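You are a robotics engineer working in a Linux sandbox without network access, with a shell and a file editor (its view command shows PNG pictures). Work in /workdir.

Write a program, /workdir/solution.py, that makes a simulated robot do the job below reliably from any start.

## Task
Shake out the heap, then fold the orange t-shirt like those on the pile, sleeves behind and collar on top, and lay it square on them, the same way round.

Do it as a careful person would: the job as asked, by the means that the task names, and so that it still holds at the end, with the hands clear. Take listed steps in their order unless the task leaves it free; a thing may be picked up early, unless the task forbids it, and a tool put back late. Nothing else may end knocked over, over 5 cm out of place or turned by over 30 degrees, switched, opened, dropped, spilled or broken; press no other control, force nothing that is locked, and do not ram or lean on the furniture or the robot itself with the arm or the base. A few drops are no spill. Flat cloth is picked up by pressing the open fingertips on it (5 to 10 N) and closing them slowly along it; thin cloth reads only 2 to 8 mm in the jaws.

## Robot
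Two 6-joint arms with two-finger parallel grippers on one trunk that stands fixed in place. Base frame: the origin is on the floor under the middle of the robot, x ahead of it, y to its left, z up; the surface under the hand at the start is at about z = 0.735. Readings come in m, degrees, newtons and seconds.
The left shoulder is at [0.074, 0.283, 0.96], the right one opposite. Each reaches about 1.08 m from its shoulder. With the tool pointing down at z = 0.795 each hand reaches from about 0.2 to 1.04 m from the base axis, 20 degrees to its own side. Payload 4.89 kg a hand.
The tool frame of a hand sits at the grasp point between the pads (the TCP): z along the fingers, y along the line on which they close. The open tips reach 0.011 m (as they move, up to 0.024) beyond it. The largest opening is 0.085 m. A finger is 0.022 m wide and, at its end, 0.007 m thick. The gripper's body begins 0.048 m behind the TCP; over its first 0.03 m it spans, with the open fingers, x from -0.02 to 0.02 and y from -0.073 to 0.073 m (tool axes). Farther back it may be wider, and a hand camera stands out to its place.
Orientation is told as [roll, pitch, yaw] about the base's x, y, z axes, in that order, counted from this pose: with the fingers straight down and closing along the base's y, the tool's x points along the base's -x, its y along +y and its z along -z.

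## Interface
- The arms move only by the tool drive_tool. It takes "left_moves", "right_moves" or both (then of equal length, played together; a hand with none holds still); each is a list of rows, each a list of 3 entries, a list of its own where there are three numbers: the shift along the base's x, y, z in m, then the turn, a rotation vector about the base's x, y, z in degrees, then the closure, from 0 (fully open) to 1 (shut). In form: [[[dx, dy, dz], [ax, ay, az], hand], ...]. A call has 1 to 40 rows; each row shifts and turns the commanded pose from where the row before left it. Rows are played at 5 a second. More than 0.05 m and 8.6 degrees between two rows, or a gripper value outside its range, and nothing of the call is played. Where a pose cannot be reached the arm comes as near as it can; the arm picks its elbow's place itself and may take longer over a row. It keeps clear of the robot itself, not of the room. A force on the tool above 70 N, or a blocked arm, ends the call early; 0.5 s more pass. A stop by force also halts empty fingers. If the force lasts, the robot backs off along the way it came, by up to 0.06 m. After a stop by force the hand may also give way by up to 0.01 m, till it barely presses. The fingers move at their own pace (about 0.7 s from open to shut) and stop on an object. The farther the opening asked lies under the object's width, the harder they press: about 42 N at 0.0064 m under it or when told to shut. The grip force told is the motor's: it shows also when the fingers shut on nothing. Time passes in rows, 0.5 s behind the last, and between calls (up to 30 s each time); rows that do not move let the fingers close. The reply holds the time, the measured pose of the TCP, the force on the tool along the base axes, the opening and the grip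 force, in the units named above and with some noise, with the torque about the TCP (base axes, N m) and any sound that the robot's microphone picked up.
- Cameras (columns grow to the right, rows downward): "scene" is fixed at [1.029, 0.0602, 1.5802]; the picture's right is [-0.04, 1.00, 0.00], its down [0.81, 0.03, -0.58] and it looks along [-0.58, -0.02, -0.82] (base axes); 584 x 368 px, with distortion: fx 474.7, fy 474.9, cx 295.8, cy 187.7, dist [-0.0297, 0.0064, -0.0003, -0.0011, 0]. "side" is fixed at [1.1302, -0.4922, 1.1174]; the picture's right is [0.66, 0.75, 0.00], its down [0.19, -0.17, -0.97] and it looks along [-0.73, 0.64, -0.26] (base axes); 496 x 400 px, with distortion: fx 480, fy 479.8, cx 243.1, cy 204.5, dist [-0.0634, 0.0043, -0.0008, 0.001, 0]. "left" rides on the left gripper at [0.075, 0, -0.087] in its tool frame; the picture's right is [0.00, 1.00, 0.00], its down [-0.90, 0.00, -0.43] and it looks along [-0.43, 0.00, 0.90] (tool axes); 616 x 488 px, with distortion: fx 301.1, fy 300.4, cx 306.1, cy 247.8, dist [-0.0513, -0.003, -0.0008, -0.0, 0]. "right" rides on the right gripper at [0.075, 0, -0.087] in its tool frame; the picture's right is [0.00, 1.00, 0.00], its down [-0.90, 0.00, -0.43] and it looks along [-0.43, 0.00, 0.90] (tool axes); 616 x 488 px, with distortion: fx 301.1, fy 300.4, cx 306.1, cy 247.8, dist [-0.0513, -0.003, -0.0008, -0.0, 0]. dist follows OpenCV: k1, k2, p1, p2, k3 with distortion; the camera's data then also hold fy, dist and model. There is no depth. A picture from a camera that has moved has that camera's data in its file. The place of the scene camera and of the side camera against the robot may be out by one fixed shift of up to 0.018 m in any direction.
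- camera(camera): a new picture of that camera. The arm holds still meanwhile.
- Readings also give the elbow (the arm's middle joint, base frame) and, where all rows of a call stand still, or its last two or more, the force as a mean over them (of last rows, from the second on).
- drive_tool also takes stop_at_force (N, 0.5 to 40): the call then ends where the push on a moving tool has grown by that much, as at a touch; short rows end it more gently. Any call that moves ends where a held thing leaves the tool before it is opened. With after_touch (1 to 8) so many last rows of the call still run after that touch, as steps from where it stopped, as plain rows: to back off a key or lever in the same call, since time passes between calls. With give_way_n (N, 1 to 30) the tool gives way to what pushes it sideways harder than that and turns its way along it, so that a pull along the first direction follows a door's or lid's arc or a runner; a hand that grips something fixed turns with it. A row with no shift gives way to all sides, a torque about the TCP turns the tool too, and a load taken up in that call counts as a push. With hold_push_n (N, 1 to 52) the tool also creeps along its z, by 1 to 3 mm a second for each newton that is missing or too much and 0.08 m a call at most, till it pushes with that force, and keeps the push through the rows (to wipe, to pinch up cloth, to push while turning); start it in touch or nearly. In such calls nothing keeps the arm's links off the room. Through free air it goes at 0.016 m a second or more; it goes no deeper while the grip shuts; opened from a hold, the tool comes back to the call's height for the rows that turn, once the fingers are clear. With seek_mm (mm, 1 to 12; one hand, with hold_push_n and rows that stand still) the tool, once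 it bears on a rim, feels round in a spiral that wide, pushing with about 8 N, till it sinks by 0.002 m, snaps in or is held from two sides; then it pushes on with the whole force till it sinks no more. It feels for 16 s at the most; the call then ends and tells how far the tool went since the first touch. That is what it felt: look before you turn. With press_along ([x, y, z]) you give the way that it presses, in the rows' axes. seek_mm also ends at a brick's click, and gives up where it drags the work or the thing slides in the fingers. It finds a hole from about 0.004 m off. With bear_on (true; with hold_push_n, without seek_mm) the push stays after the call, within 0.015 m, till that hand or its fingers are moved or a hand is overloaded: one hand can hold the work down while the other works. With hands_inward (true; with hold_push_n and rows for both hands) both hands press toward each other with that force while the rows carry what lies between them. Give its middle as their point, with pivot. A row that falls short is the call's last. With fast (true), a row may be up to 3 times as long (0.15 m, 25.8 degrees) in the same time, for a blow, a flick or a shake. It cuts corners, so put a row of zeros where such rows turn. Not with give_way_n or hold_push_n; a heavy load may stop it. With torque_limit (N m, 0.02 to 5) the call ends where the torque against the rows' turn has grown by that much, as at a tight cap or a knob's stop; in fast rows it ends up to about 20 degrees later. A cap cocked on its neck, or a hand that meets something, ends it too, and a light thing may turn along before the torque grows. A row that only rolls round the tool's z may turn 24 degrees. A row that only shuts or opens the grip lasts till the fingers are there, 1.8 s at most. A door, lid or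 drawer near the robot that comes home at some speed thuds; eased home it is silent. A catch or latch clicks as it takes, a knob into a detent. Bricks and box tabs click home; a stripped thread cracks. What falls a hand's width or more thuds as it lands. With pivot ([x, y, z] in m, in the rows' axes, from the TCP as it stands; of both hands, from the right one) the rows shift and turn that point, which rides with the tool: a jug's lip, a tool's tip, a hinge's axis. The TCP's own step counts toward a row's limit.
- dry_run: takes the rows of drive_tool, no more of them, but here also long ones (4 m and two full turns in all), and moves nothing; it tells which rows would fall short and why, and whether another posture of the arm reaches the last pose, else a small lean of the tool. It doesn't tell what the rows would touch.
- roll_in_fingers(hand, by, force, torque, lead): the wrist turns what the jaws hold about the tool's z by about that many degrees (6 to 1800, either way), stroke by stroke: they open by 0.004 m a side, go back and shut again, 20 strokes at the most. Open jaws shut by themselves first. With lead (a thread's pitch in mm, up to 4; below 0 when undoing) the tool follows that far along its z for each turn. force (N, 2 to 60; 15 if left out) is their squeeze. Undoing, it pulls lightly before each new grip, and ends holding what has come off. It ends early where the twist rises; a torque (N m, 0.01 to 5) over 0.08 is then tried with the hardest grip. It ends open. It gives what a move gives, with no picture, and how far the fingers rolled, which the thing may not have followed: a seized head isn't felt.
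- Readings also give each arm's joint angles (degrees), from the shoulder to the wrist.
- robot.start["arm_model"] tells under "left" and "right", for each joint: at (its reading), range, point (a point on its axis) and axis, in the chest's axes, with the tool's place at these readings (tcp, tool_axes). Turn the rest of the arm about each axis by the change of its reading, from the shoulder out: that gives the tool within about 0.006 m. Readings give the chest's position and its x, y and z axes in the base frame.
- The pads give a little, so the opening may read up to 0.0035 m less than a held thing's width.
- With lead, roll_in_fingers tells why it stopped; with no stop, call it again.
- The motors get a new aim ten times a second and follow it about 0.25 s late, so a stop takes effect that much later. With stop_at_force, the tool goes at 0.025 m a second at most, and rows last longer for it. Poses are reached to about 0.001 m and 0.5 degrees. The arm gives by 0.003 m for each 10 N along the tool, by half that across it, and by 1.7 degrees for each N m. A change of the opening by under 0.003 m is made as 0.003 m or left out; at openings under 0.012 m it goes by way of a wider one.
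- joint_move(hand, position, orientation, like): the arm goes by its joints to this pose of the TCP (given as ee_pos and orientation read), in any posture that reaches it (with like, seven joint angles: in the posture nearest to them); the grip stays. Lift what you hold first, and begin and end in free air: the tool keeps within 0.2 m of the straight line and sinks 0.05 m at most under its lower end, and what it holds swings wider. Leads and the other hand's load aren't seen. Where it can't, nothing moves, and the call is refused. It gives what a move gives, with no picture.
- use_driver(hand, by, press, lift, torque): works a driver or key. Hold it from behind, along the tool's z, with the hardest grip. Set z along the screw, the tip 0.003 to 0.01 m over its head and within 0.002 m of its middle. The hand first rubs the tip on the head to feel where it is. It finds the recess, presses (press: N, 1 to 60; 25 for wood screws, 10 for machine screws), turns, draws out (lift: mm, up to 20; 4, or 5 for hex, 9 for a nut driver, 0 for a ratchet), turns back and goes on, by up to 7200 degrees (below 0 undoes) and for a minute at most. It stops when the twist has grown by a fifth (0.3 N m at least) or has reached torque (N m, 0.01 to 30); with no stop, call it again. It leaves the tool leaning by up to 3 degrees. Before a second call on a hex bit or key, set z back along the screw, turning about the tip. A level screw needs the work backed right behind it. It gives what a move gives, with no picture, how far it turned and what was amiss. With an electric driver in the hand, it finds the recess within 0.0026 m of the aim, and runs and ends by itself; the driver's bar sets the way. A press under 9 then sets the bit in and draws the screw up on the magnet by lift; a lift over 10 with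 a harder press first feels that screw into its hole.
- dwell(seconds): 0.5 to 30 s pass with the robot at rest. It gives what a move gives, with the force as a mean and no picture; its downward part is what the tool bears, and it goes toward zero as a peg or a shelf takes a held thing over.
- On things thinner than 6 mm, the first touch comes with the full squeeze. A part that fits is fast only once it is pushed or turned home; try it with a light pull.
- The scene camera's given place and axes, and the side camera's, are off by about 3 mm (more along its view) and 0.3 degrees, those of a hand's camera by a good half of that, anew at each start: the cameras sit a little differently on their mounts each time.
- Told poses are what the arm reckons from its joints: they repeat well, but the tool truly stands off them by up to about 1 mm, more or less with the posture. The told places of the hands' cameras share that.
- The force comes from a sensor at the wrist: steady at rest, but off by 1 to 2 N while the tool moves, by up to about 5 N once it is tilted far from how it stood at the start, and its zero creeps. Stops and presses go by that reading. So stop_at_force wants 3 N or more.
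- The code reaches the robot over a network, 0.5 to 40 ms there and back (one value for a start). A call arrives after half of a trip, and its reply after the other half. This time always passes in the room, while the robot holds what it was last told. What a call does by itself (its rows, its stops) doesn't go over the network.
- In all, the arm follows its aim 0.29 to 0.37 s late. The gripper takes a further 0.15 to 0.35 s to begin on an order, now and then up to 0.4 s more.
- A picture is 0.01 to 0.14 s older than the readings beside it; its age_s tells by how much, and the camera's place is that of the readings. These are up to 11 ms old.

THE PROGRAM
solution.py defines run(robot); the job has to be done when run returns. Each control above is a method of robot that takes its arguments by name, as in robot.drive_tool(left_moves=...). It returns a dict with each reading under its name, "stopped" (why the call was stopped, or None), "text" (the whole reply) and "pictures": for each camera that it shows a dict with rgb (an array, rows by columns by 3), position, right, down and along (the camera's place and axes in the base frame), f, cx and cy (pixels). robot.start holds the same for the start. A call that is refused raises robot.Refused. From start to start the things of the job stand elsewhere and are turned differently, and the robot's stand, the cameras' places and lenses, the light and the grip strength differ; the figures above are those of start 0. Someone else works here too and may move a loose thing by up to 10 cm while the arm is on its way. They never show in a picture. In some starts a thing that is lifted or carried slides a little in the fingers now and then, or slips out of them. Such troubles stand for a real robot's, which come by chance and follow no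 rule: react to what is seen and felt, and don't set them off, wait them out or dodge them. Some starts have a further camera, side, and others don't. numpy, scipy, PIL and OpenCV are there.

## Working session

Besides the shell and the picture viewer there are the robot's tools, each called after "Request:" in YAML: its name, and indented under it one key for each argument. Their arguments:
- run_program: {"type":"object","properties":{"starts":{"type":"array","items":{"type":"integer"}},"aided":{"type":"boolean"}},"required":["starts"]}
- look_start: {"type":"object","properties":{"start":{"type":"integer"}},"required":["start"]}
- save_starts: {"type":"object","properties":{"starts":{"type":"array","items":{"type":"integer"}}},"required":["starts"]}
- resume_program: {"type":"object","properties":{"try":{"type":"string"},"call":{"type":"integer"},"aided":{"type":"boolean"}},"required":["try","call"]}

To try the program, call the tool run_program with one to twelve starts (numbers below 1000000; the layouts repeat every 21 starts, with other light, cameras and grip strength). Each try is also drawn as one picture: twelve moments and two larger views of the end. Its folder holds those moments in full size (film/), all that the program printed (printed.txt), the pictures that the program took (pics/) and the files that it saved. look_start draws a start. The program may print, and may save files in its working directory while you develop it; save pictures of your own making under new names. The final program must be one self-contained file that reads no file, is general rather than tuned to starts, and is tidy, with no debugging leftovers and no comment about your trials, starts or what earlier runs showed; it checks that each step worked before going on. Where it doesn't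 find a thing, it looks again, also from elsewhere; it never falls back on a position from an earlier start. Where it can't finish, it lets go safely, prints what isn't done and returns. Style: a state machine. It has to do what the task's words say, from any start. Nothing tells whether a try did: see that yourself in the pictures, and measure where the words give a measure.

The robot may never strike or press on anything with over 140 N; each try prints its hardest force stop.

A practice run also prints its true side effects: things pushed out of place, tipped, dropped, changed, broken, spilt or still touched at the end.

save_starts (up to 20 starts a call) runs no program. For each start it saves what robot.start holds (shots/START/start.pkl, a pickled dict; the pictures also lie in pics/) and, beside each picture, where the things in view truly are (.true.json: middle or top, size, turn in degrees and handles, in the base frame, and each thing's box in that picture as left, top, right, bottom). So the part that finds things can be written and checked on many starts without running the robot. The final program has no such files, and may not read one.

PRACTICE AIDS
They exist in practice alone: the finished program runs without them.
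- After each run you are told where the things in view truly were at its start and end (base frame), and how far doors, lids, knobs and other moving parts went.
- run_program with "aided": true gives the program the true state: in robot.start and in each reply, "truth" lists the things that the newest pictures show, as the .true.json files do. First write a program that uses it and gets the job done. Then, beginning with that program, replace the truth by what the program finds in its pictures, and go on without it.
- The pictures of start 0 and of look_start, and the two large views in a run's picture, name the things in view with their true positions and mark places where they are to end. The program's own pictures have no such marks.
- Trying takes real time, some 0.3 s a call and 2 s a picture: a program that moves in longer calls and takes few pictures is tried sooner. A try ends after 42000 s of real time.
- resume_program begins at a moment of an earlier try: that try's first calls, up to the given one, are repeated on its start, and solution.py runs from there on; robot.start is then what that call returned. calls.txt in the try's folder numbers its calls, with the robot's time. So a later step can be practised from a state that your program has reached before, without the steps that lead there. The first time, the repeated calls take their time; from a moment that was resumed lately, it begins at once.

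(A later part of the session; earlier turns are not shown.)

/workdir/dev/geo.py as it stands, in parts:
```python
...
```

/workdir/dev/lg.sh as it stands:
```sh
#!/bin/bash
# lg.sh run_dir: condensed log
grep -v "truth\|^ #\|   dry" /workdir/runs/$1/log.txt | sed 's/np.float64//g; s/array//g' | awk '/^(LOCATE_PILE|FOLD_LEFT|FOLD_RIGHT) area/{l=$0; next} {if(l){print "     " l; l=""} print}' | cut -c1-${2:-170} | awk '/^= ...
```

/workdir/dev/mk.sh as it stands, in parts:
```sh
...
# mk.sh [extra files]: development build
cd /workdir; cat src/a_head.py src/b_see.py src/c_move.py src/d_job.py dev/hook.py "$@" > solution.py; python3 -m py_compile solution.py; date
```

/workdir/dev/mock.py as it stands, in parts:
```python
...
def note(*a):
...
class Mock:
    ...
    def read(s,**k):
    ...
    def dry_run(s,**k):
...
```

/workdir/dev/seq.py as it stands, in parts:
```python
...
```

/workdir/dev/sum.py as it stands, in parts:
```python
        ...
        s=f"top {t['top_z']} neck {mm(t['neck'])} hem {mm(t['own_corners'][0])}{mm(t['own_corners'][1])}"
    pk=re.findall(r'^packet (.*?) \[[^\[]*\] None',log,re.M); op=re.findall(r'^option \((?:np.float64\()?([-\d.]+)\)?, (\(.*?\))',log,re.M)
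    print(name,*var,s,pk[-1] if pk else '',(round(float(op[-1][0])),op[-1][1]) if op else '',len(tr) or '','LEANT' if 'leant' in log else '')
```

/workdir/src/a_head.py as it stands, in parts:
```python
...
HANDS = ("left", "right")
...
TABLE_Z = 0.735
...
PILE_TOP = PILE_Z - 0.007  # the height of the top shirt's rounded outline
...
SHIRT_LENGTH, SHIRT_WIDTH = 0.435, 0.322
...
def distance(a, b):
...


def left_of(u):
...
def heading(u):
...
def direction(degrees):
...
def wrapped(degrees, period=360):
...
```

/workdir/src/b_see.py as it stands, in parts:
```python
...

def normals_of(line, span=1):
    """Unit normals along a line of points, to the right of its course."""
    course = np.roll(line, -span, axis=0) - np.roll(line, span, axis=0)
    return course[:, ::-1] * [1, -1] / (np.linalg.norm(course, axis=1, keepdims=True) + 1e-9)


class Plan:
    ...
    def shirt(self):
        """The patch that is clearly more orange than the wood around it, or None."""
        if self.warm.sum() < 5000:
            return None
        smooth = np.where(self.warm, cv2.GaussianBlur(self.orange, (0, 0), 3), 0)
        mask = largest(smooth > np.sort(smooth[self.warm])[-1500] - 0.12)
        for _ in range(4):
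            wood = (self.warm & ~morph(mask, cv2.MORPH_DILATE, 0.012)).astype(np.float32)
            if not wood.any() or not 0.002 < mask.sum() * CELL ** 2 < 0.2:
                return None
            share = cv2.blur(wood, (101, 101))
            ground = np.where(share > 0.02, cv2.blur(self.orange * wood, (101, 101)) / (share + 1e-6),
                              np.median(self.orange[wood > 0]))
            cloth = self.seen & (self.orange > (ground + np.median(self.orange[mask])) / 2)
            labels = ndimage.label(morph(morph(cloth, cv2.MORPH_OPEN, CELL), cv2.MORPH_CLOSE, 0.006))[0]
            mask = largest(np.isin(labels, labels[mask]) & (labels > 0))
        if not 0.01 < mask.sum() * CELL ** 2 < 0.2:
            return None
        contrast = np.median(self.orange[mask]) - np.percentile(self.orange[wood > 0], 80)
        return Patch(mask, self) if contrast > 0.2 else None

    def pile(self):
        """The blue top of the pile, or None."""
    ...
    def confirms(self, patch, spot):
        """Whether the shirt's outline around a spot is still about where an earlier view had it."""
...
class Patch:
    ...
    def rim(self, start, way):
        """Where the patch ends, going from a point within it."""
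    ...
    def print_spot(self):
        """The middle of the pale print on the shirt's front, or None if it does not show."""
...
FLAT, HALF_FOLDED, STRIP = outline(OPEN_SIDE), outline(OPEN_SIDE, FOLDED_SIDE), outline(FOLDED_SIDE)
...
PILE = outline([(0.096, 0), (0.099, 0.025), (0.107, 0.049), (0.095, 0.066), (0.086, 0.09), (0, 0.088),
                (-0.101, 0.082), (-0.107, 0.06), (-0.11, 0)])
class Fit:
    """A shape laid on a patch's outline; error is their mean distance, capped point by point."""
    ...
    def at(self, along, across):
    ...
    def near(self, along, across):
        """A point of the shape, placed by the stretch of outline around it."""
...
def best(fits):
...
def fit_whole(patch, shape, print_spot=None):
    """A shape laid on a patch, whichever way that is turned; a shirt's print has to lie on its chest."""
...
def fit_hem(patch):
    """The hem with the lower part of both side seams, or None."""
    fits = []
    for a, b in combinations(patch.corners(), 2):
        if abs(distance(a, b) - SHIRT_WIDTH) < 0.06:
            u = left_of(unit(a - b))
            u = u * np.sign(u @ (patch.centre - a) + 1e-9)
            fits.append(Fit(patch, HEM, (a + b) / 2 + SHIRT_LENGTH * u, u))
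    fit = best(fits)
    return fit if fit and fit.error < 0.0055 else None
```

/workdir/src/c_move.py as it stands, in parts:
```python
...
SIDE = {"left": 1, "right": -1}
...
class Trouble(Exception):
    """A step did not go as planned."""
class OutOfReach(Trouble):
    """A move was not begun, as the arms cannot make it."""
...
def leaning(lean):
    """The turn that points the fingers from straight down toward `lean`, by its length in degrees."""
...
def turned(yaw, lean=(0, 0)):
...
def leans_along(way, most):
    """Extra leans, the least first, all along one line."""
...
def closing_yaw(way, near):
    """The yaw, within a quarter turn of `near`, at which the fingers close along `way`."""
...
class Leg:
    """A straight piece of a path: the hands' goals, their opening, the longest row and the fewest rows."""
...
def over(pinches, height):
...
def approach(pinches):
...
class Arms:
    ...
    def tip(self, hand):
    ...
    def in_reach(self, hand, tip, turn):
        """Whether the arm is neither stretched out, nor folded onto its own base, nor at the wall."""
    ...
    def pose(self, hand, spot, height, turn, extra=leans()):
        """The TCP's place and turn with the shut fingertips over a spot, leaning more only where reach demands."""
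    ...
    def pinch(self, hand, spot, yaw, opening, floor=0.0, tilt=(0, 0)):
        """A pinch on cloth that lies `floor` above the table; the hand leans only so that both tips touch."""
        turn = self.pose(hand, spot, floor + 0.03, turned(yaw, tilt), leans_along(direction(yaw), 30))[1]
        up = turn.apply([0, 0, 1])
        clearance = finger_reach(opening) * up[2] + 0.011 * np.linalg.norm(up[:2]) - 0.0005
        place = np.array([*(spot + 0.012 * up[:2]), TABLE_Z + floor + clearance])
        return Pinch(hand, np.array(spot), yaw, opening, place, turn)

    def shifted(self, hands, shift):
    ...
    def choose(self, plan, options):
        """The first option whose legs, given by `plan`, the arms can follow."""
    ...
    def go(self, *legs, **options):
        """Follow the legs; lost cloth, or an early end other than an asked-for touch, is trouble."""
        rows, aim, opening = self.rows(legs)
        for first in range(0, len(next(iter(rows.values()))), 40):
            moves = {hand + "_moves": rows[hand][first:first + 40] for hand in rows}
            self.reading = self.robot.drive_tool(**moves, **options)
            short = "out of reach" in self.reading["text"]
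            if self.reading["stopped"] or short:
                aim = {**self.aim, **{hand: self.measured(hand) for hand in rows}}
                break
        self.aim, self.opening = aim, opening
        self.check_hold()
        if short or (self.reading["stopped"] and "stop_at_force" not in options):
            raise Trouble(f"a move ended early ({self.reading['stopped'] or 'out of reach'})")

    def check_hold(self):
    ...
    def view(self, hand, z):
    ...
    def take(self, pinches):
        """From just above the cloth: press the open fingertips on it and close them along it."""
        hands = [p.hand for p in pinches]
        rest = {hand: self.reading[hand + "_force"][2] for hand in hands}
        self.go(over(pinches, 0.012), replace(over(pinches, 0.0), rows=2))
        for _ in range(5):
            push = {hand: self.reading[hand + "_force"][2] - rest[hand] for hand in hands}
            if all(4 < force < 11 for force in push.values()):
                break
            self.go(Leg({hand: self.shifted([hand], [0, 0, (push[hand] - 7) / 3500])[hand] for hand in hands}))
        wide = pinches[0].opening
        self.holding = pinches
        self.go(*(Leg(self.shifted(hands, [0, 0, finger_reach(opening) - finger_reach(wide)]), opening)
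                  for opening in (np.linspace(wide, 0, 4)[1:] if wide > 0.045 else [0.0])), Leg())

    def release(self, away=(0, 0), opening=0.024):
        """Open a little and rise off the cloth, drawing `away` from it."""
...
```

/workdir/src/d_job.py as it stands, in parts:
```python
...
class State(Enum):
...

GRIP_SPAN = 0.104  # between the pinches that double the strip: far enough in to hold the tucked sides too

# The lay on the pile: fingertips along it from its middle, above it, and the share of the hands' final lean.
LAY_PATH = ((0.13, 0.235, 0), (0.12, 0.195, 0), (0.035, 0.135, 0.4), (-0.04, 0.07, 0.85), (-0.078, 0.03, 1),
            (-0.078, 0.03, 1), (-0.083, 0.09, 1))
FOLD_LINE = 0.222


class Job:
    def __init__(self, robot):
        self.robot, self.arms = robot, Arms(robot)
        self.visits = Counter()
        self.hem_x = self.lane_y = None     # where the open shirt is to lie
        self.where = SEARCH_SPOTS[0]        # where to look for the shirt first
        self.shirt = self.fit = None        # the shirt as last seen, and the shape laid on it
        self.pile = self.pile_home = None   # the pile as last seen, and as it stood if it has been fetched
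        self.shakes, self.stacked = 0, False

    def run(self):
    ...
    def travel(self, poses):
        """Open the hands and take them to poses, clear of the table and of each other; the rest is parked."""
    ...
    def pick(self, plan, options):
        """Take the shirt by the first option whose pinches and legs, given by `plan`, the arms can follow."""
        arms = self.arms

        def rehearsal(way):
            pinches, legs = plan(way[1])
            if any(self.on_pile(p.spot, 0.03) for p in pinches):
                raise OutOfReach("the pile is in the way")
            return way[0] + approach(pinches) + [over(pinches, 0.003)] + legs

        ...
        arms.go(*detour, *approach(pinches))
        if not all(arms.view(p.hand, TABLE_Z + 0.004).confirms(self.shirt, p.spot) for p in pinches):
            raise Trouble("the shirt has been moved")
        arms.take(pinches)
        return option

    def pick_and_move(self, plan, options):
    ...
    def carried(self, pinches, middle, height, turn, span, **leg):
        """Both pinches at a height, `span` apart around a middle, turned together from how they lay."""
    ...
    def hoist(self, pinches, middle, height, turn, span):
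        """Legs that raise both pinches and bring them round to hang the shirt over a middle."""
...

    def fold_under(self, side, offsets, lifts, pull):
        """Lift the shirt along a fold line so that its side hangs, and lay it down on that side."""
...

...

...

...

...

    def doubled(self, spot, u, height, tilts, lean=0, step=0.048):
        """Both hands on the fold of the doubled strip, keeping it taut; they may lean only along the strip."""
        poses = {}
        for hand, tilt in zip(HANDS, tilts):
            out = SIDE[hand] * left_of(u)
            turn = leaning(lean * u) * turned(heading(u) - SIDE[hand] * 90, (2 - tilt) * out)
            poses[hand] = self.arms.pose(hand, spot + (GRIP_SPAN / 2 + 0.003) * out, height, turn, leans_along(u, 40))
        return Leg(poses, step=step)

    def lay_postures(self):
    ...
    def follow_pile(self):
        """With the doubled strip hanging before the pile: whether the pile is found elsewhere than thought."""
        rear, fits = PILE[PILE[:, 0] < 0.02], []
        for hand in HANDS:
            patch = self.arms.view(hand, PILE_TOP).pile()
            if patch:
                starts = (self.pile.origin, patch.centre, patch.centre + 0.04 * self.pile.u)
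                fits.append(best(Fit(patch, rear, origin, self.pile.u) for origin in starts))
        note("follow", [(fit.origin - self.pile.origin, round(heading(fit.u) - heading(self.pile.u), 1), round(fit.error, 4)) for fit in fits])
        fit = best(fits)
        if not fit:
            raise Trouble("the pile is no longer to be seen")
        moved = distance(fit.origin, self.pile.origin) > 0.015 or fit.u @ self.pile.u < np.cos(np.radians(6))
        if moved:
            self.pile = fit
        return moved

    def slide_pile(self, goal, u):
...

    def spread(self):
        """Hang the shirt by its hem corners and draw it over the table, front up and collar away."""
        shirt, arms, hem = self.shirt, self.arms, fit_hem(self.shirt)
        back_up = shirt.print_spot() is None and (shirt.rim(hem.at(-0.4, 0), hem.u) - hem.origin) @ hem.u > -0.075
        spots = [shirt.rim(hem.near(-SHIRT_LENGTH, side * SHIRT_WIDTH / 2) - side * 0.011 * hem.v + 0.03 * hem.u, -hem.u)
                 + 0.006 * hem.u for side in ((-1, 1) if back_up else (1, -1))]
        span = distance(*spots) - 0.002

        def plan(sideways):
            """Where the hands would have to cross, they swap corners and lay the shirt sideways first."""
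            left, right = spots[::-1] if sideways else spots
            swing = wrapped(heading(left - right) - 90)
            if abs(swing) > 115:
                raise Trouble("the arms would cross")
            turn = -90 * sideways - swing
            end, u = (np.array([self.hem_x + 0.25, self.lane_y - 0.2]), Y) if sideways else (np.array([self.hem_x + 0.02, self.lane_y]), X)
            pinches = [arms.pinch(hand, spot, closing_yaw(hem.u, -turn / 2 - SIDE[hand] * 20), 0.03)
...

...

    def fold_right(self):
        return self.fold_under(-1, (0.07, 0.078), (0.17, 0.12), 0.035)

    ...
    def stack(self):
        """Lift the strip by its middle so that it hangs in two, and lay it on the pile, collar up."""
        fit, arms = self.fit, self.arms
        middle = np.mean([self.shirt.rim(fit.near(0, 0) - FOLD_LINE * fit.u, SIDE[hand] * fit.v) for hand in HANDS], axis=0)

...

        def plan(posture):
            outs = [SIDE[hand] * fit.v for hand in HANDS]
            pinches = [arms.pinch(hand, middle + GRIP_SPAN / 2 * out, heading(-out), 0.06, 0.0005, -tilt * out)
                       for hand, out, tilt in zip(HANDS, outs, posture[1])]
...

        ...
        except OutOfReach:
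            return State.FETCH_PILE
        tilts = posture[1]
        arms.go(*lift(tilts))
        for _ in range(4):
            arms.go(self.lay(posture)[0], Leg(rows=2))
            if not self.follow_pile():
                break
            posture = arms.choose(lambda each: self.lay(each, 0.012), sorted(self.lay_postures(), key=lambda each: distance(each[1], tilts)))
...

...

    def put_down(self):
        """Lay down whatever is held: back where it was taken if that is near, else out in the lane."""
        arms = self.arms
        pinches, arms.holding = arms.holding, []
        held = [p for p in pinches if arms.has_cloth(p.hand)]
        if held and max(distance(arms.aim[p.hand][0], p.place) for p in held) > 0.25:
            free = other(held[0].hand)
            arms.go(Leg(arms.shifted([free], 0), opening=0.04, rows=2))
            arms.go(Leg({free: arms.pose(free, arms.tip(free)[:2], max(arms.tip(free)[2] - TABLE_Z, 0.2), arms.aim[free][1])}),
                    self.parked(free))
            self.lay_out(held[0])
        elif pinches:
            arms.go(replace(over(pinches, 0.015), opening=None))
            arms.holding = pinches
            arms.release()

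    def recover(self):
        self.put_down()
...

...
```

```bash
cd /workdir && cp -r src dev/src_v3 && python3 - <<'EOF'
import re
def sub(path, old, new):
    s=open(path).read(); assert s.count(old)==1,(path,old,s.count(old)); open(path,'w').write(s.replace(old,new))
B,C,D='src/b_see.py','src/c_move.py','src/d_job.py'

# the print belongs to the shirt
sub(B,'''def normals_of(''','''def hull_of(mask):
    corners = cv2.convexHull(cv2.findNonZero(mask.astype(np.uint8)))
    return cv2.fillConvexPoly(np.zeros(mask.shape, np.uint8), corners, 1) > 0


def normals_of(''')
sub(B,'''            cloth = self.seen & (self.orange > (ground + np.median(self.orange[mask])) / 2)
''','''            printed = hull_of(mask) & (self.rgb[..., 1] > 1.45 * np.median(self.rgb[..., 1][mask]))
            cloth = self.seen & (printed | (self.orange > (ground + np.median(self.orange[mask])) / 2))
''')

sub(C,'''            short = "out of reach" in self.reading["text"]
            if self.reading["stopped"] or short:
                aim = {**self.aim, **{hand: self.measured(hand) for hand in rows}}
                break
        self.aim, self.opening = aim, opening
        self.check_hold()
        if short or (self.reading["stopped"] and "stop_at_force" not in options):
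            raise Trouble(f"a move ended early ({self.reading['stopped'] or 'out of reach'})")
''','''            stopped = self.reading["stopped"] or ("out of reach" in self.reading["text"] and "out of reach")
            if stopped:
                break
        measured = {hand: self.measured(hand) for hand in HANDS}
        astray = max(distance(measured[hand][0], aim[hand][0]) for hand in HANDS) > (0.03 if "fast" in options else 0.012)
        if not stopped and max(distance(measured[hand][0], aim[hand][0]) for hand in HANDS) > 0.005: note("OFF", [measured[hand][0] - aim[hand][0] for hand in HANDS])
        self.aim, self.opening = measured if stopped or astray else aim, opening
        self.check_hold()
        if (stopped or astray) and "stop_at_force" not in options:
            raise Trouble(f"a move fell short ({stopped or 'a hand is off its aim'})")
''')
sub(C,'''            if all(4 < force < 11 for force in push.values()):
                break
            self.go(Leg({hand: self.shifted([hand], [0, 0, (push[hand] - 7) / 3500])[hand] for hand in hands}))
''','''            if all(5 < force < 10.5 for force in push.values()):
                break
            self.go(Leg({hand: self.shifted([hand], [0, 0, (push[hand] - 8) / 3200])[hand] for hand in hands}))
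''')
sub(C,"np.linalg.norm(up[:2]) - 0.0005","np.linalg.norm(up[:2]) - 0.001")

sub(D,'''        poses = {}
        for hand, tilt in zip(HANDS, tilts):
            out = SIDE[hand] * left_of(u)
            turn = leaning(lean * u) * turned(heading(u) - SIDE[hand] * 90, (2 - tilt) * out)
            poses[hand] = self.arms.pose(hand, spot + (GRIP_SPAN / 2 + 0.003) * out, height, turn, leans_along(u, 40))
        return Leg(poses, step=step)
''','''        extra, holds = leans_along(u, 40), {}
        for hand, tilt in zip(HANDS, tilts):
            out = SIDE[hand] * left_of(u)
            place = spot + (GRIP_SPAN / 2 + 0.003) * out
            holds[hand] = place, leaning(lean * u) * turned(heading(u) - SIDE[hand] * 90, (2 - tilt) * out)
            extra = extra[self.arms.in_reach(hand, np.array([*place, TABLE_Z + height]), leaning(extra) * holds[hand][1])]
            if not len(extra):
                raise OutOfReach(f"the {hand} hand cannot reach {np.round(place, 2)}")
        return Leg({hand: self.arms.pose(hand, place, height, leaning(extra[0]) * turn)
                    for hand, (place, turn) in holds.items()}, step=step)
''')
sub(D,"keeping it taut; they may lean only along the strip.","keeping it taut; they lean alike, and only along the strip.")
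sub(D,'''GRIP_SPAN = 0.104 ''','''FOLD_LINE = 0.222  # from the neck points to where the strip is doubled
GRIP_SPAN = 0.104 ''')
sub(D,'''LAY_PATH = ((0.13, 0.235, 0), (0.12, 0.195, 0), (0.035, 0.135, 0.4), (-0.04, 0.07, 0.85), (-0.078, 0.03, 1),
            (-0.078, 0.03, 1), (-0.083, 0.09, 1))
FOLD_LINE = 0.222
''','''LAY_PATH = ((0.11, 0.235, 0), (0.105, 0.195, 0), (0.032, 0.135, 0.4), (-0.04, 0.07, 0.85), (-0.078, 0.03, 1),
            (-0.078, 0.03, 1), (-0.083, 0.09, 1))
''')

# put_down
s=open(D).read(); a=s.index('    def put_down(self):'); b=s.index('    def recover(self):')
s=s[:a]+'''    def put_down(self):
        """Let go of whatever is held: on the spot if the hands are low, else back where it was taken."""
        arms = self.arms
        pinches, arms.holding = arms.holding, []
        if not pinches:
            return
        hands = [p.hand for p in pinches]
        height = min(arms.tip(hand)[2] for hand in hands) - TABLE_Z
        if height > 0.1:
            back = [replace(over(pinches, lift), opening=None) for lift in (max(height - 0.1, 0.03), 0.03)]
            with suppress(Trouble):
                arms.go(*arms.choose(list, (back, back[1:], [Leg(arms.shifted(hands, [0, 0, 0.08 - height]))])))
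        arms.holding = pinches
        arms.release(opening=0.04)

'''+s[b:]
open(D,'w').write(s)

sub(D,'''        rear, fits = PILE[PILE[:, 0] < 0.02], []
        for hand in HANDS:
            patch = self.arms.view(hand, PILE_TOP).pile()
            if patch:
                starts = (self.pile.origin, patch.centre, patch.centre + 0.04 * self.pile.u)
                fits.append(best(Fit(patch, rear, origin, self.pile.u) for origin in starts))
        note("follow", [(fit.origin - self.pile.origin, round(heading(fit.u) - heading(self.pile.u), 1), round(fit.error, 4)) for fit in fits])
        fit = best(fits)
        if not fit:
            raise Trouble("the pile is no longer to be seen")
        moved = distance(fit.origin, self.pile.origin) > 0.015 or fit.u @ self.pile.u < np.cos(np.radians(6))
        if moved:
            self.pile = fit
        return moved
''','''        pile, rear = self.pile, PILE[PILE[:, 0] < 0.02]
        patches = [patch for patch in (self.arms.view(hand, PILE_TOP).pile() for hand in HANDS) if patch]
        if not patches:
            raise Trouble("the pile is no longer to be seen")
        fits = [Fit(patch, rear, pile.origin, pile.u) for patch in patches]
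        note("follow", [(fit.origin - self.pile.origin, round(heading(fit.u) - heading(self.pile.u), 1), round(fit.error, 4)) for fit in fits])
        if any(fit.error < 0.008 and distance(fit.origin, pile.origin) < 0.012 and fit.u @ pile.u > 0.994 for fit in fits):
            return False
        self.pile = best(fits + [Fit(patch, rear, patch.centre + ahead * pile.u, pile.u)
                                 for patch, ahead in product(patches, (0, 0.04))])
        return True
''')

sub(D,'''        if not all(arms.view(p.hand, TABLE_Z + 0.004).confirms(self.shirt, p.spot) for p in pinches):
            raise Trouble("the shirt has been moved")
''','''        self.doubted = not self.doubted and not all(
            arms.view(p.hand, TABLE_Z + 0.004).confirms(self.shirt, p.spot) for p in pinches)
        if self.doubted:
            raise Trouble("the shirt seems to have been moved")
''')
sub(D,'''        self.shakes, self.stacked = 0, False
''','''        self.doubted = False                # whether the last pick was broken off for a second look
        self.shakes, self.stacked = 0, False
''')
EOF
grep -h "^follow" runs/02[34]*/log.txt | sed 's/np.float64//g; s/array//g' | cut -c1-120
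```

```text
follow [(([0.004, 0.005]), (-0.9), (0.003)), (([0.004, 0.002]), (-0.2), (0.0012))]
follow [(([0.002, 0.001]), (-0.2), (0.0011)), (([ 0.003, -0.001]), (-0.2), (0.0012))]
follow [(([ 0.01 , -0.005]), (-1.4), (0.0042)), (([0.001, 0.004]), (-0.3), (0.0018))]
follow [(([0.002, 0.   ]), (-1.1), (0.0029)), (([ 0.002, -0.001]), (-0.1), (0.0017))]
follow [(([0.003, 0.002]), (-0.1), (0.0012)), (([ 0.005, -0.002]), (-0.2), (0.0012))]
follow [(([0.012, 0.004]), (-1.7), (0.0043)), (([0.003, 0.002]), (0.2), (0.0011))]
follow [(([0.   , 0.005]), (-0.7), (0.0033)), (([0.008, 0.   ]), (-0.1), (0.0013))]
follow [(([0.009, 0.003]), (-0.8), (0.0043)), (([ 0.006, -0.002]), (-0.2), (0.0013))]
follow [(([ 0.001, -0.001]), (-0.4), (0.0011)), (([ 0.004, -0.002]), (-0.0), (0.0013))]
follow [(([0.003, 0.   ]), (-0.1), (0.0011)), (([ 0.004, -0.   ]), (0.3), (0.0015))]
follow [(([-0.   ,  0.002]), (0.0), (0.0013)), (([0.006, 0.002]), (-0.0), (0.0015))]
follow [(([0.001, 0.005]), (-0.1), (0.001)), (([0.006, 0.002]), (0.1), (0.0012))]
follow [(([0.004, 0.003]), (-0.3), (0.0012)), (([0.004, 0.001]), (0.1), (0.0011))]
follow [(([-0.   ,  0.001]), (-0.3), (0.0012)), (([0.   , 0.001]), (0.2), (0.0012))]
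follow [(([-0.003,  0.003]), (-0.7), (0.003)), (([0.002, 0.001]), (-0.0), (0.0016))]
follow [(([ 0.001, -0.   ]), (-0.0), (0.0013)), (([ 0.004, -0.002]), (0.0), (0.0012))]
follow [(([0.035, 0.004]), (3.9), (0.0045)), (([0.003, 0.002]), (-0.0), (0.0012))]
follow [(([0.004, 0.002]), (-0.1), (0.001)), (([0.004, 0.002]), (0.1), (0.0013))]
follow [(([0.001, 0.003]), (-0.4), (0.0011)), (([ 0.005, -0.001]), (-0.1), (0.0014))]
follow [(([ 0.053, -0.022]), (0.1), (0.0045)), (([ 0.003, -0.002]), (-0.1), (0.0054))]
follow [(([-0.001, -0.001]), (-0.6), (0.0011)), (([ 0.002, -0.002]), (0.1), (0.0015))]
follow [(([ 0.001, -0.001]), (-0.2), (0.0011)), (([0.   , 0.002]), (0.1), (0.0016))]
follow [(([0.006, 0.002]), (0.1), (0.0011)), (([ 0.003, -0.002]), (-0.1), (0.0012))]
follow [(([0.034, 0.011]), (-1.5), (0.0044)), (([0.002, 0.003]), (0.1), (0.0011))]
```

```bash
cd /workdir && python3 - <<'EOF'
def sub(path, old, new):
    s=open(path).read(); assert s.count(old)==1,(path,old,s.count(old)); open(path,'w').write(s.replace(old,new))
B,C,D='src/b_see.py','src/c_move.py','src/d_job.py'
sub(B,"    return fit if fit and fit.error < 0.0055 else None","    return fit if fit and fit.error < 0.0055 and patch.area > 0.075 else None")
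s=open(D).read(); a=s.index('    def spread(self):'); b=s.index('    def fold_right(self):')
s=s[:a]+'''    def spread(self):
        """Hang the shirt by its hem corners and draw it over the table, front up and collar away."""
        shirt, hem = self.shirt, fit_hem(self.shirt)
        back_up = shirt.print_spot() is None and (shirt.rim(hem.at(-0.4, 0), hem.u) - hem.origin) @ hem.u > -0.075
        spots = [shirt.rim(hem.near(-SHIRT_LENGTH, side * SHIRT_WIDTH / 2) - side * 0.011 * hem.v + 0.03 * hem.u, -hem.u)
                 + 0.006 * hem.u for side in ((-1, 1) if back_up else (1, -1))]
        try:
            self.pick_and_move(lambda option: self.by_the_hem(spots, *option),
                               product((0, -90, -70), product((0, 180), repeat=2)))
        except OutOfReach:
            return State.SHAKE_OUT
        self.arms.release(opening=0.04)
        self.where = np.array([self.hem_x + SHIRT_LENGTH / 2, self.lane_y])
        return State.INSPECT

'''+s[b:]
a=s.index('    def fold_under(self')
s=s[:a]+'''    def by_the_hem(self, spots, sideways, twists):
        """Pinches on the hem's corners, and legs that hang the shirt and lay it out along the lane.

        Where the hands would have to cross for that, they swap corners and lay it `sideways` by so many degrees.
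        """
        left, right = spots[::-1] if sideways else spots
        swing, span = wrapped(heading(left - right) - 90), distance(left, right) - 0.002
        if abs(swing) > 115:
            raise OutOfReach("the arms would cross")
        if sideways:
            stops = [(np.array([self.hem_x + 0.22, y]), height, share * sideways - swing) for y, height, share in (
                (0.24, 0.47, 0.6), (0.24, 0.41, 0.6), (0.22, 0.25, 0.65), (0.02, 0.04, 1), (-0.02, 0.02, 1))]
        else:
            stops = [(np.array([self.hem_x + ahead, self.lane_y]), height, -swing) for ahead, height in (
                (0.48, 0.47), (0.47, 0.41), (0.32, 0.27), (0.06, 0.04), (0.02, 0.02))]
        middle_yaw = (2 * swing + stops[-1][2]) / 2 * 0 - stops[-1][2] / 2
        pinches = [self.arms.pinch(hand, spot, closing_yaw(left_of(left - right), middle_yaw - SIDE[hand] * 20) + twist, 0.03)
                   for hand, spot, twist in zip(HANDS, (left, right), twists)]
        return pinches, self.hoist(pinches, *stops[0], span) + [Leg(rows=3)] + [
            self.carried(pinches, *stop, span) for stop in stops[1:]]

'''+s[a:]
open(D,'w').write(s)
EOF
cat > dev/x2.py <<'EOF'
SNAP=False
def setup(job):
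    def test():
        arms=job.arms; job.travel({})
        for hx,ly in ((0.34,0.0),(0.42,0.0),(0.34,0.16)):
            job.hem_x,job.lane_y=hx,ly
            cases=[('back',np.array([hx+dx,ly]),a+180) for dx,a in ((0.03,0),(0.08,20),(0.08,-20),(0.45,0),(0.2,50),(0.2,-50))]+[('side',np.array([hx+0.22,-0.02]),a) for a in (90,110,80,-90)]
            for name,m,phi in cases:
                d=direction(phi+90)*0.15; spots=[m+d,m-d]; out=[]
                for side in (0,-90,-70,90):
                    for tw in product((0,180),repeat=2):
                        try:
                            p,legs=job.by_the_hem(spots,side,tw)
                        except Trouble as e:
                            out.append('x' if 'cross' in str(e) else 'r'); continue
                        rows=arms.rows(approach(p)+[over(p,0.003)]+legs,whole=True)[0]
                        try: t=job.robot.r.dry_run(**{h+'_moves':rows[h] for h in rows})['text']
                        except job.robot.Refused as e: out.append('R'); continue
                        out.append('OK' if 'fall short' not in t else 'n')
                        if 'fall short' in t and tw==(0,0): note('      ',side,t[:200].replace('\n',' | '))
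                    out.append('|')
                note(hx,ly,name,m,phi,*out)
        return State.END
    job.inspect=test
EOF
dev/mk.sh dev/x2.py
```

```text
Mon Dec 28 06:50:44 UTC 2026
```

Request:
run_program:
  starts: [0]
  aided: true

```text
start 0: the program ran to its end; ended at 19 s after 417 calls; force stops 0; side effects: none; picture: runs/025_start0/film.png
truly, at the start (base frame, m): orange t-shirt middle [0.716, -0.04, 0.767], its own corners (two of the hem, then the upper outer ends) [[0.717, 0.039, 0.736], [0.72, -0.033, 0.736], [0.614, -0.082, 0.736], [0.797, 0.009, 0.736]], the middle of its top edge [0.687, -0.122, 0.74], 21% lying open; folded blue t-shirt middle [0.527, -0.364, 0.766], turned -86.0 degrees; folded grey t-shirt middle [0.532, -0.366, 0.745], turned -87.0 degrees
truly, at the end (base frame, m): orange t-shirt middle [0.716, -0.04, 0.767], its own corners (two of the hem, then the upper outer ends) [[0.717, 0.039, 0.736], [0.72, -0.033, 0.736], [0.614, -0.082, 0.736], [0.797, 0.009, 0.736]], the middle of its top edge [0.687, -0.122, 0.74], 21% lying open; folded blue t-shirt middle [0.527, -0.364, 0.766], turned -86.0 degrees; folded grey t-shirt middle [0.532, -0.366, 0.745], turned -87.0 degrees
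Not done: the shirt does not lie neatly folded on the pile.
```

```bash
cd /workdir && grep -v "^    " runs/025_start0/log.txt | tail -32 | cut -c1-150; grep "^    " runs/025_start0/log.txt | head -24 | cut -c1-220
```

```text
== INSPECT
 #7 t=5.1 r4 l[0.52  0.38  1.079][0 0 0] Fz0.1 o85.2 g0 r[ 0.519 -0.38   1.079][0 0 0] Fz0.3 o85.2 g0 
0.34 0.0 back [0.37 0.  ] 180 x x x x | OK n OK n | OK n OK n | OK OK n n |
0.34 0.0 back [0.42 0.  ] 200 x x x x | OK n OK n | OK n OK n | OK OK n n |
0.34 0.0 back [0.42 0.  ] 160 x x x x | OK n OK n | OK n OK n | OK OK n n |
0.34 0.0 back [0.79 0.  ] 180 x x x x | OK n OK n | OK n OK n | OK OK n n |
0.34 0.0 back [0.54 0.  ] 230 x x x x | OK n OK n | OK n OK n | OK OK n n |
0.34 0.0 back [0.54 0.  ] 130 x x x x | OK n OK n | OK n OK n | OK OK n n |
0.34 0.0 side [ 0.56 -0.02] 90 OK OK n n | OK OK n n | OK n n n | OK n n n |
0.34 0.0 side [ 0.56 -0.02] 110 OK n n n | OK n OK n | OK n OK n | OK n n n |
0.34 0.0 side [ 0.56 -0.02] 80 OK OK n n | OK OK n n | OK n n n | n n n n |
0.34 0.0 side [ 0.56 -0.02] -90 OK n n n | OK n n n | OK n n n | OK OK n n |
0.42 0.0 back [0.45 0.  ] 180 x x x x | OK n OK n | OK n OK n | OK OK n n |
0.42 0.0 back [0.5 0. ] 200 x x x x | OK n OK n | OK n OK n | OK OK n n |
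0.42 0.0 back [0.5 0. ] 160 x x x x | OK n OK n | OK n OK n | OK OK n n |
0.42 0.0 back [0.87 0.  ] 180 x x x x | OK n OK n | OK n OK n | OK OK n n |
0.42 0.0 back [0.62 0.  ] 230 x x x x | OK n OK n | OK n OK n | OK OK n n |
0.42 0.0 back [0.62 0.  ] 130 x x x x | OK n OK n | OK n OK n | OK OK n n |
0.42 0.0 side [ 0.64 -0.02] 90 OK OK n n | OK OK n n | OK n n n | OK n n n |
0.42 0.0 side [ 0.64 -0.02] 110 OK n n n | OK n OK n | OK n OK n | OK n n n |
0.42 0.0 side [ 0.64 -0.02] 80 OK OK n n | OK OK n n | OK n n n | n n n n |
0.42 0.0 side [ 0.64 -0.02] -90 OK n n n | OK n n n | OK n n n | OK OK n n |
0.34 0.16 back [0.37 0.16] 180 x x x x | OK n OK n | OK n OK n | OK OK n n |
0.34 0.16 back [0.42 0.16] 200 x x x x | OK n OK n | OK n OK n | OK OK n n |
0.34 0.16 back [0.42 0.16] 160 x x x x | OK n OK n | OK n OK n | OK OK n n |
0.34 0.16 back [0.79 0.16] 180 x x x x | OK n OK n | OK n OK n | OK OK n n |
0.34 0.16 back [0.54 0.16] 230 x x x x | OK n OK n | OK n OK n | OK OK n n |
0.34 0.16 back [0.54 0.16] 130 x x x x | OK n OK n | OK n OK n | n OK n n |
0.34 0.16 side [ 0.56 -0.02] 90 OK OK n n | OK OK n n | OK n n n | OK n n n |
0.34 0.16 side [ 0.56 -0.02] 110 OK n n n | OK n OK n | OK n OK n | OK n n n |
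0.34 0.16 side [ 0.56 -0.02] 80 OK OK n n | OK OK n n | OK n n n | n n n n |
0.34 0.16 side [ 0.56 -0.02] -90 OK n n n | OK n n n | OK n n n | OK OK n n |
       90 left hand would fall short: row 1, 2, 3, 4, 5, 6, 7, 8, 9, 10, 11 (row 1: joint 6 at its end (1 is at the shoulder); short by 0.051 m and 18.0 degrees; another posture of the arm reaches the last pose
       90 left hand would fall short: row 1, 2, 3, 4, 5, 6, 7, 8, 9, 10, 11 (row 1: joint 6 at its end (1 is at the shoulder); short by 0.05 m and 16.0 degrees; another posture of the arm reaches the last pose)
       90 right hand would fall short: row 1, 2, 3, 4 (row 1: joint 6 at its end (1 is at the shoulder); short by 0.013 m and 4.0 degrees; another posture of the arm reaches the last pose)
       90 left hand would fall short: row 1, 2, 3, 4, 5, 6, 7, 8, 9, 10, 11 (row 1: joint 6 at its end (1 is at the shoulder); short by 0.051 m and 18.0 degrees; another posture of the arm reaches the last pose
```

```bash
cd /workdir && python3 - <<'EOF'
def sub(path, old, new):
    s=open(path).read(); assert s.count(old)==1,(path,old,s.count(old)); open(path,'w').write(s.replace(old,new))
B,C,D='src/b_see.py','src/c_move.py','src/d_job.py'
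sub(D,"def by_the_hem(self, spots, sideways, twists):","def by_the_hem(self, spots, sideways):")
sub(D,'''        middle_yaw = (2 * swing + stops[-1][2]) / 2 * 0 - stops[-1][2] / 2
        pinches = [self.arms.pinch(hand, spot, closing_yaw(left_of(left - right), middle_yaw - SIDE[hand] * 20) + twist, 0.03)
                   for hand, spot, twist in zip(HANDS, (left, right), twists)]
''','''        yaws = [closing_yaw(left_of(left - right), -stops[-1][2] / 2 - SIDE[hand] * 20) for hand in HANDS]
        pinches = [self.arms.pinch(*each, 0.03) for each in zip(HANDS, (left, right), yaws)]
''')
sub(D,'''            self.pick_and_move(lambda option: self.by_the_hem(spots, *option),
                               product((0, -90, -70), product((0, 180), repeat=2)))
''','''            self.pick_and_move(lambda sideways: self.by_the_hem(spots, sideways), (0, -90, -70))
''')
sub(D,'''        fit, arms = self.fit, self.arms
        middle = np.mean(''','''        fit, arms, opening = self.fit, self.arms, 0.06 + 0.007 * self.thin_grips
        middle = np.mean(''')
sub(D,"heading(-out), 0.06, 0.0005, -tilt * out)","heading(-out), opening, 0.0005, -tilt * out)")
sub(D,'''            return State.FETCH_PILE
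        tilts = posture[1]
''','''            return State.FETCH_PILE
        if min(arms.reading[hand + "_opening"] for hand in HANDS) < ALL_LAYERS and self.thin_grips < 2:
            self.thin_grips += 1
            arms.release(opening=opening)
            return State.INSPECT
        self.thin_grips, tilts = 0, posture[1]
''')
sub(D,'''        self.shakes, self.stacked = 0, False
''','''        self.thin_grips = 0                 # how often in a row the jaws have missed a tucked side
        self.shakes, self.stacked = 0, False
''')
sub(D,'''GRIP_SPAN = 0.104 ''','''ALL_LAYERS = 0.0056  # the jaws read more than this if they hold a tucked side as well as the body
GRIP_SPAN = 0.104 ''')
EOF
cat > dev/x3.py <<'EOF'
SNAP=False
def setup(job):
    job.hem_x=0.34; job.lane_y=0.0; job.arms.wall_y=-0.7068; job.shakes=1
    job.pile=Fit.__new__(Fit); f=job.pile; f.origin=np.array([0.36,-0.413]); f.u=direction(9.24); f.v=left_of(f.u)
    job.shirt=job.arms.view('left',0.739).shirt(); job.where=job.shirt.centre
    job.fit=fit_whole(job.shirt,STRIP,job.shirt.print_spot())
    job.first=State.STACK
    job.take_back=lambda: State.FINISH
EOF
dev/mk.sh dev/x3.py; python3 dev/mock.py 0 7 10 17
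```

```text
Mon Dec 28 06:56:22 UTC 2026
The shirt lies folded on the pile.
0 85 37 shake_out spread fold_right fold_left stack
7 pile
    arms.go(behind(0, 0.035, step=0.03), behind(0, 0, step=0.015),
    ~~~~~~~^^^^^^^^^^^^^^^^^^^^^^^^^^^^^^^^^^^^^^^^^^^^^^^^^^^^^^^
            *(behind(share, 0, step=0.02) for share in np.linspace(0, 1, 9)[1:]),
            ^^^^^^^^^^^^^^^^^^^^^^^^^^^^^^^^^^^^^^^^^^^^^^^^^^^^^^^^^^^^^^^^^^^^^
            behind(1, 0.03), behind(1, 0.04, 0.16))
            ^^^^^^^^^^^^^^^^^^^^^^^^^^^^^^^^^^^^^^^
  File "solution.py", line 467, in go
    self.reading = self.robot.drive_tool(**moves, **options)
                   ~~~~~~~~~~~~~~~~~~~~~^^^^^^^^^^^^^^^^^^^^
  File "/workdir/dev/mock.py", line 40, in drive_tool
    assert p[0][2]>TABLE_Z+.015
           ^^^^^^^^^^^^^^^^^^^^
AssertionError

The shirt lies folded on the pile.
10 90 39 shake_out spread fold_right fold_left stack
The shirt lies folded on the pile.
17 87 38 shake_out spread fold_right fold_left stack
```

Request:
resume_program:
  try: "024_start2249"
  call: 87
  aided: true

```text
start 2249: the program ran to its end; ended at 564 s after 300 calls; force stops 0; side effects: none; picture: runs/026_start2249/film.png
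truly, at the start (base frame, m): orange t-shirt middle [0.57, -0.034, 0.767], its own corners (two of the hem, then the upper outer ends) [[0.588, 0.044, 0.736], [0.575, -0.028, 0.736], [0.461, -0.053, 0.736], [0.66, -0.003, 0.736]], the middle of its top edge [0.524, -0.107, 0.74], 21% lying open; folded blue t-shirt middle [0.358, -0.414, 0.766], turned -82.0 degrees; folded grey t-shirt middle [0.362, -0.413, 0.745], turned -83.0 degrees
truly, at the end (base frame, m): orange t-shirt middle [0.34, -0.409, 0.791], its own corners (two of the hem, then the upper outer ends) [[0.422, -0.345, 0.779], [0.405, -0.46, 0.784], [0.4, -0.435, 0.789], [0.388, -0.401, 0.782]], the middle of its top edge [0.446, -0.355, 0.778], 29% lying open; folded blue t-shirt middle [0.354, -0.41, 0.766], turned -79.0 degrees; folded grey t-shirt middle [0.359, -0.408, 0.745], turned -81.0 degrees
The shirt lies folded on the pile.
```

```bash
cd /workdir; dev/lg.sh 026_start2249 200; grep -A12 -m1 "== STACK" runs/026_start2249/log.txt | grep -v truth | cut -c1-170; S=330 python3 dev/seq.py 026_start2249 0; cp dev/o.png dev/o1.png; S=400 python3 dev/fin.py 026_start2249
```

```text
STACK FETCH_PILE pile [ 0.346 -0.369] 17.3463 0.0013
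INSPECT      FOLD_RIGHT area 0.0275 error 0.0532 [0.494 0.012] 171.2347 print [ 0.608 -0.005] [-0.172 -0.002 -0.102  0.114]
RETURN_PILE returned [-0.003  0.004] 2.6573 0.0009
INSPECT      FOLD_RIGHT area 0.0273 error 0.056 [0.501 0.018] 162.4363 print [ 0.609 -0.017] [-0.17  -0.002 -0.105  0.118]
SHAKE_OUT option (0, 0) 0
OFF [([ 0.002, -0.001,  0.006]), ([0.002, 0.003, 0.007])]
OFF [([ 0.002, -0.001,  0.005]), ([0.002, 0.003, 0.003])]
OFF [([ 0.002, -0.001,  0.004]), ([0.001, 0.002, 0.005])]
span 0.3382
INSPECT      FOLD_RIGHT area 0.0815 error 0.0192 [0.813 0.202] 57.2276 print None [-0.437 -0.054 -0.131  0.198]
SHAKE_OUT option (0, 0) 0
span 0.3629
INSPECT      FOLD_RIGHT area 0.1203 error 0.0128 [0.503 0.192] 106.5093 print None [-0.433 -0.006 -0.211  0.208]
SHAKE_OUT option (0, 0) 0
span 0.3434
INSPECT      FOLD_RIGHT area 0.1287 error 0.0085 [0.519 0.211] 100.3961 print [0.543 0.052] [-0.436 -0.011 -0.2    0.2  ]
SHAKE_OUT option (0, 0) 0
span 0.353
INSPECT      FOLD_RIGHT area 0.1076 error 0.0124 [ 0.847 -0.03 ] -3.6792 print None [-0.442 -0.089 -0.207  0.215]
SPREAD option 0 0
OFF [([ 0.001, -0.001,  0.005]), ([0.001, 0.   , 0.003])]
INSPECT      FOLD_RIGHT area 0.1268 error 0.0113 [0.614 0.213] 73.867 print None [-0.436 -0.016 -0.219  0.239]
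SPREAD option 0 0
INSPECT      FOLD_RIGHT area 0.1346 error 0.0075 [ 0.767 -0.029] -2.9793 print [ 0.609 -0.024] [-0.439 -0.004 -0.215  0.207]
SHAKE_OUT option (0, 0) 0
OFF [([-0.   , -0.   ,  0.005]), ([ 0.001, -0.001,  0.004])]
OFF [([-0.001, -0.001,  0.005]), ([0.001, 0.   , 0.004])]
span 0.4248
INSPECT      FOLD_RIGHT area 0.1335 error 0.0073 [0.815 0.004] 0.7343 print [0.642 0.006] [-0.437 -0.022 -0.226  0.216]
SPREAD option 0 0
INSPECT      FOLD_RIGHT area 0.1447 error 0.005 [0.778 0.014] 2.332 print [0.608 0.012] [-0.438 -0.001 -0.228  0.239]
FOLD_RIGHT option (35, 'right') 0
INSPECT      FOLD_LEFT area 0.1071 error 0.0051 [ 0.781 -0.024] 2.4276 print [ 0.612 -0.035] [-0.439 -0.    -0.085  0.241]
FOLD_LEFT option (35, 'left') 0
INSPECT      LOCATE_PILE area 0.0696 error 0.0033 [ 0.78  -0.019] 1.5172 print [ 0.615 -0.02 ] [-0.436 -0.002 -0.089  0.089]
LOCATE_PILE pile [ 0.357 -0.409] 11.8042 0.0014
STACK option ((-32.0), (12, 12)) 0
INSPECT      FOLD_RIGHT area 0.0649 error 0.0259 [ 0.765 -0.021] 2.1249 print [ 0.602 -0.022] [-0.407 -0.002 -0.084  0.093]
SHAKE_OUT option (0, 0) 0
OFF [([0.002, 0.   , 0.005]), ([0.   , 0.   , 0.003])]
OFF [([0.001, 0.001, 0.005]), ([0.002, 0.002, 0.003])]
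span 0.4043
INSPECT      FOLD_RIGHT area 0.1037 error 0.026 [0.815 0.127] 28.4126 print [0.668 0.071] [-0.406 -0.019 -0.238  0.2  ]
SHAKE_OUT option (0, 0) 0
span 0.3637
INSPECT      FOLD_RIGHT area 0.1193 error 0.0143 [0.515 0.204] 99.6654 print None [-0.436 -0.021 -0.2    0.174]
SHAKE_OUT option (0, 0) 0
span 0.376
INSPECT      FOLD_RIGHT area 0.1246 error 0.0117 [0.532 0.216] 99.2261 print None [-0.438 -0.006 -0.204  0.187]
SPREAD option 0 0
OFF [([0.   , 0.   , 0.005]), ([ 0.001, -0.   ,  0.003])]
OFF [([0.   , 0.   , 0.005]), ([ 0.001, -0.   ,  0.003])]
INSPECT      FOLD_RIGHT area 0.1318 error 0.0059 [ 0.777 -0.014] -1.3005 print [0.606 0.008] [-0.437 -0.011 -0.188  0.193]
FOLD_RIGHT option (35, 'right') 0
INSPECT      FOLD_LEFT area 0.1071 error 0.0046 [ 0.772 -0.056] -1.1479 print [ 0.603 -0.036] [-0.438 -0.004 -0.106  0.208]
FOLD_LEFT option (35, 'left') 0
INSPECT      LOCATE_PILE area 0.0701 error 0.0061 [ 0.771 -0.059] -4.1649 print [ 0.605 -0.025] [-0.441 -0.    -0.09   0.088]
LOCATE_PILE pile [ 0.357 -0.409] 11.757 0.0014
STACK option ((-32.0), (12, 12)) 0
OFF [([-0.   , -0.001,  0.005]), ([-0.   ,  0.   ,  0.004])]
follow [(([-0.001,  0.001]), (-0.3), (0.0012)), (([-0.,  0.]), (0.1), (0.0011))]
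PAT INSPECT CHECK at [ 0.357 -0.409] 11.757
packet [-0.121  0.115 -0.09   0.111] [0.236 0.201] fill 0.8236 misfit 0.0161 out 0.0138 [ 0.301 -0.39 ] None
FINISH == STACK
   dry left hand would fall short: row 1 (row 1: joint 3 at its end (1 is at the shoulder); short by 0.012 m and 3.0 degrees; another posture of the arm reaches the last 
   dry left hand would fall short: row 2 (row 2: joint 3 at its end (1 is at the shoulder); short by 0.012 m and 3.0 degrees; another posture of the arm reaches the last 
   dry left hand would fall short: row 1, 2 (row 1: joint 3 at its end (1 is at the shoulder); short by 0.028 m and 7.0 degrees; another posture of the arm reaches the la
   dry left hand would fall short: row 2, 3 (row 2: joint 3 at its end (1 is at the shoulder); short by 0.03 m and 8.0 degrees; another posture of the arm reaches the las
   dry left hand would fall short: row 1, 2 (row 1: joint 3 at its end (1 is at the shoulder); short by 0.028 m and 7.0 degrees; another posture of the arm reaches the la
   dry left hand would fall short: row 2, 3 (row 2: joint 3 at its end (1 is at the shoulder); short by 0.03 m and 8.0 degrees; another posture of the arm reaches the las
   dry left hand would fall short: row 1, 2 (row 1: joint 3 at its end (1 is at the shoulder); short by 0.028 m and 7.0 degrees; another posture of the arm reaches the la
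   dry left hand would fall short: row 2, 3 (row 2: joint 3 at its end (1 is at the shoulder); short by 0.03 m and 8.0 degrees; another posture of the arm reaches the las
   dry left hand would fall short: row 1 (row 1: joint 3 at its end (1 is at the shoulder); short by 0.012 m and 3.0 degrees; no clear posture reaches the last pose from 
   dry left hand would fall short: row 2 (row 2: joint 3 at its end (1 is at the shoulder); short by 0.012 m and 3.0 degrees; no clear posture reaches the last pose from 
   dry left hand would fall short: row 1, 2 (row 1: joint 3 at its end (1 is at the shoulder); short by 0.028 m and 7.0 degrees; another posture of the arm reaches the la
   dry left hand would fall short: row 2, 3 (row 2: joint 3 at its end (1 is at the shoulder); short by 0.03 m and 8.0 degrees; another posture of the arm reaches the las
```

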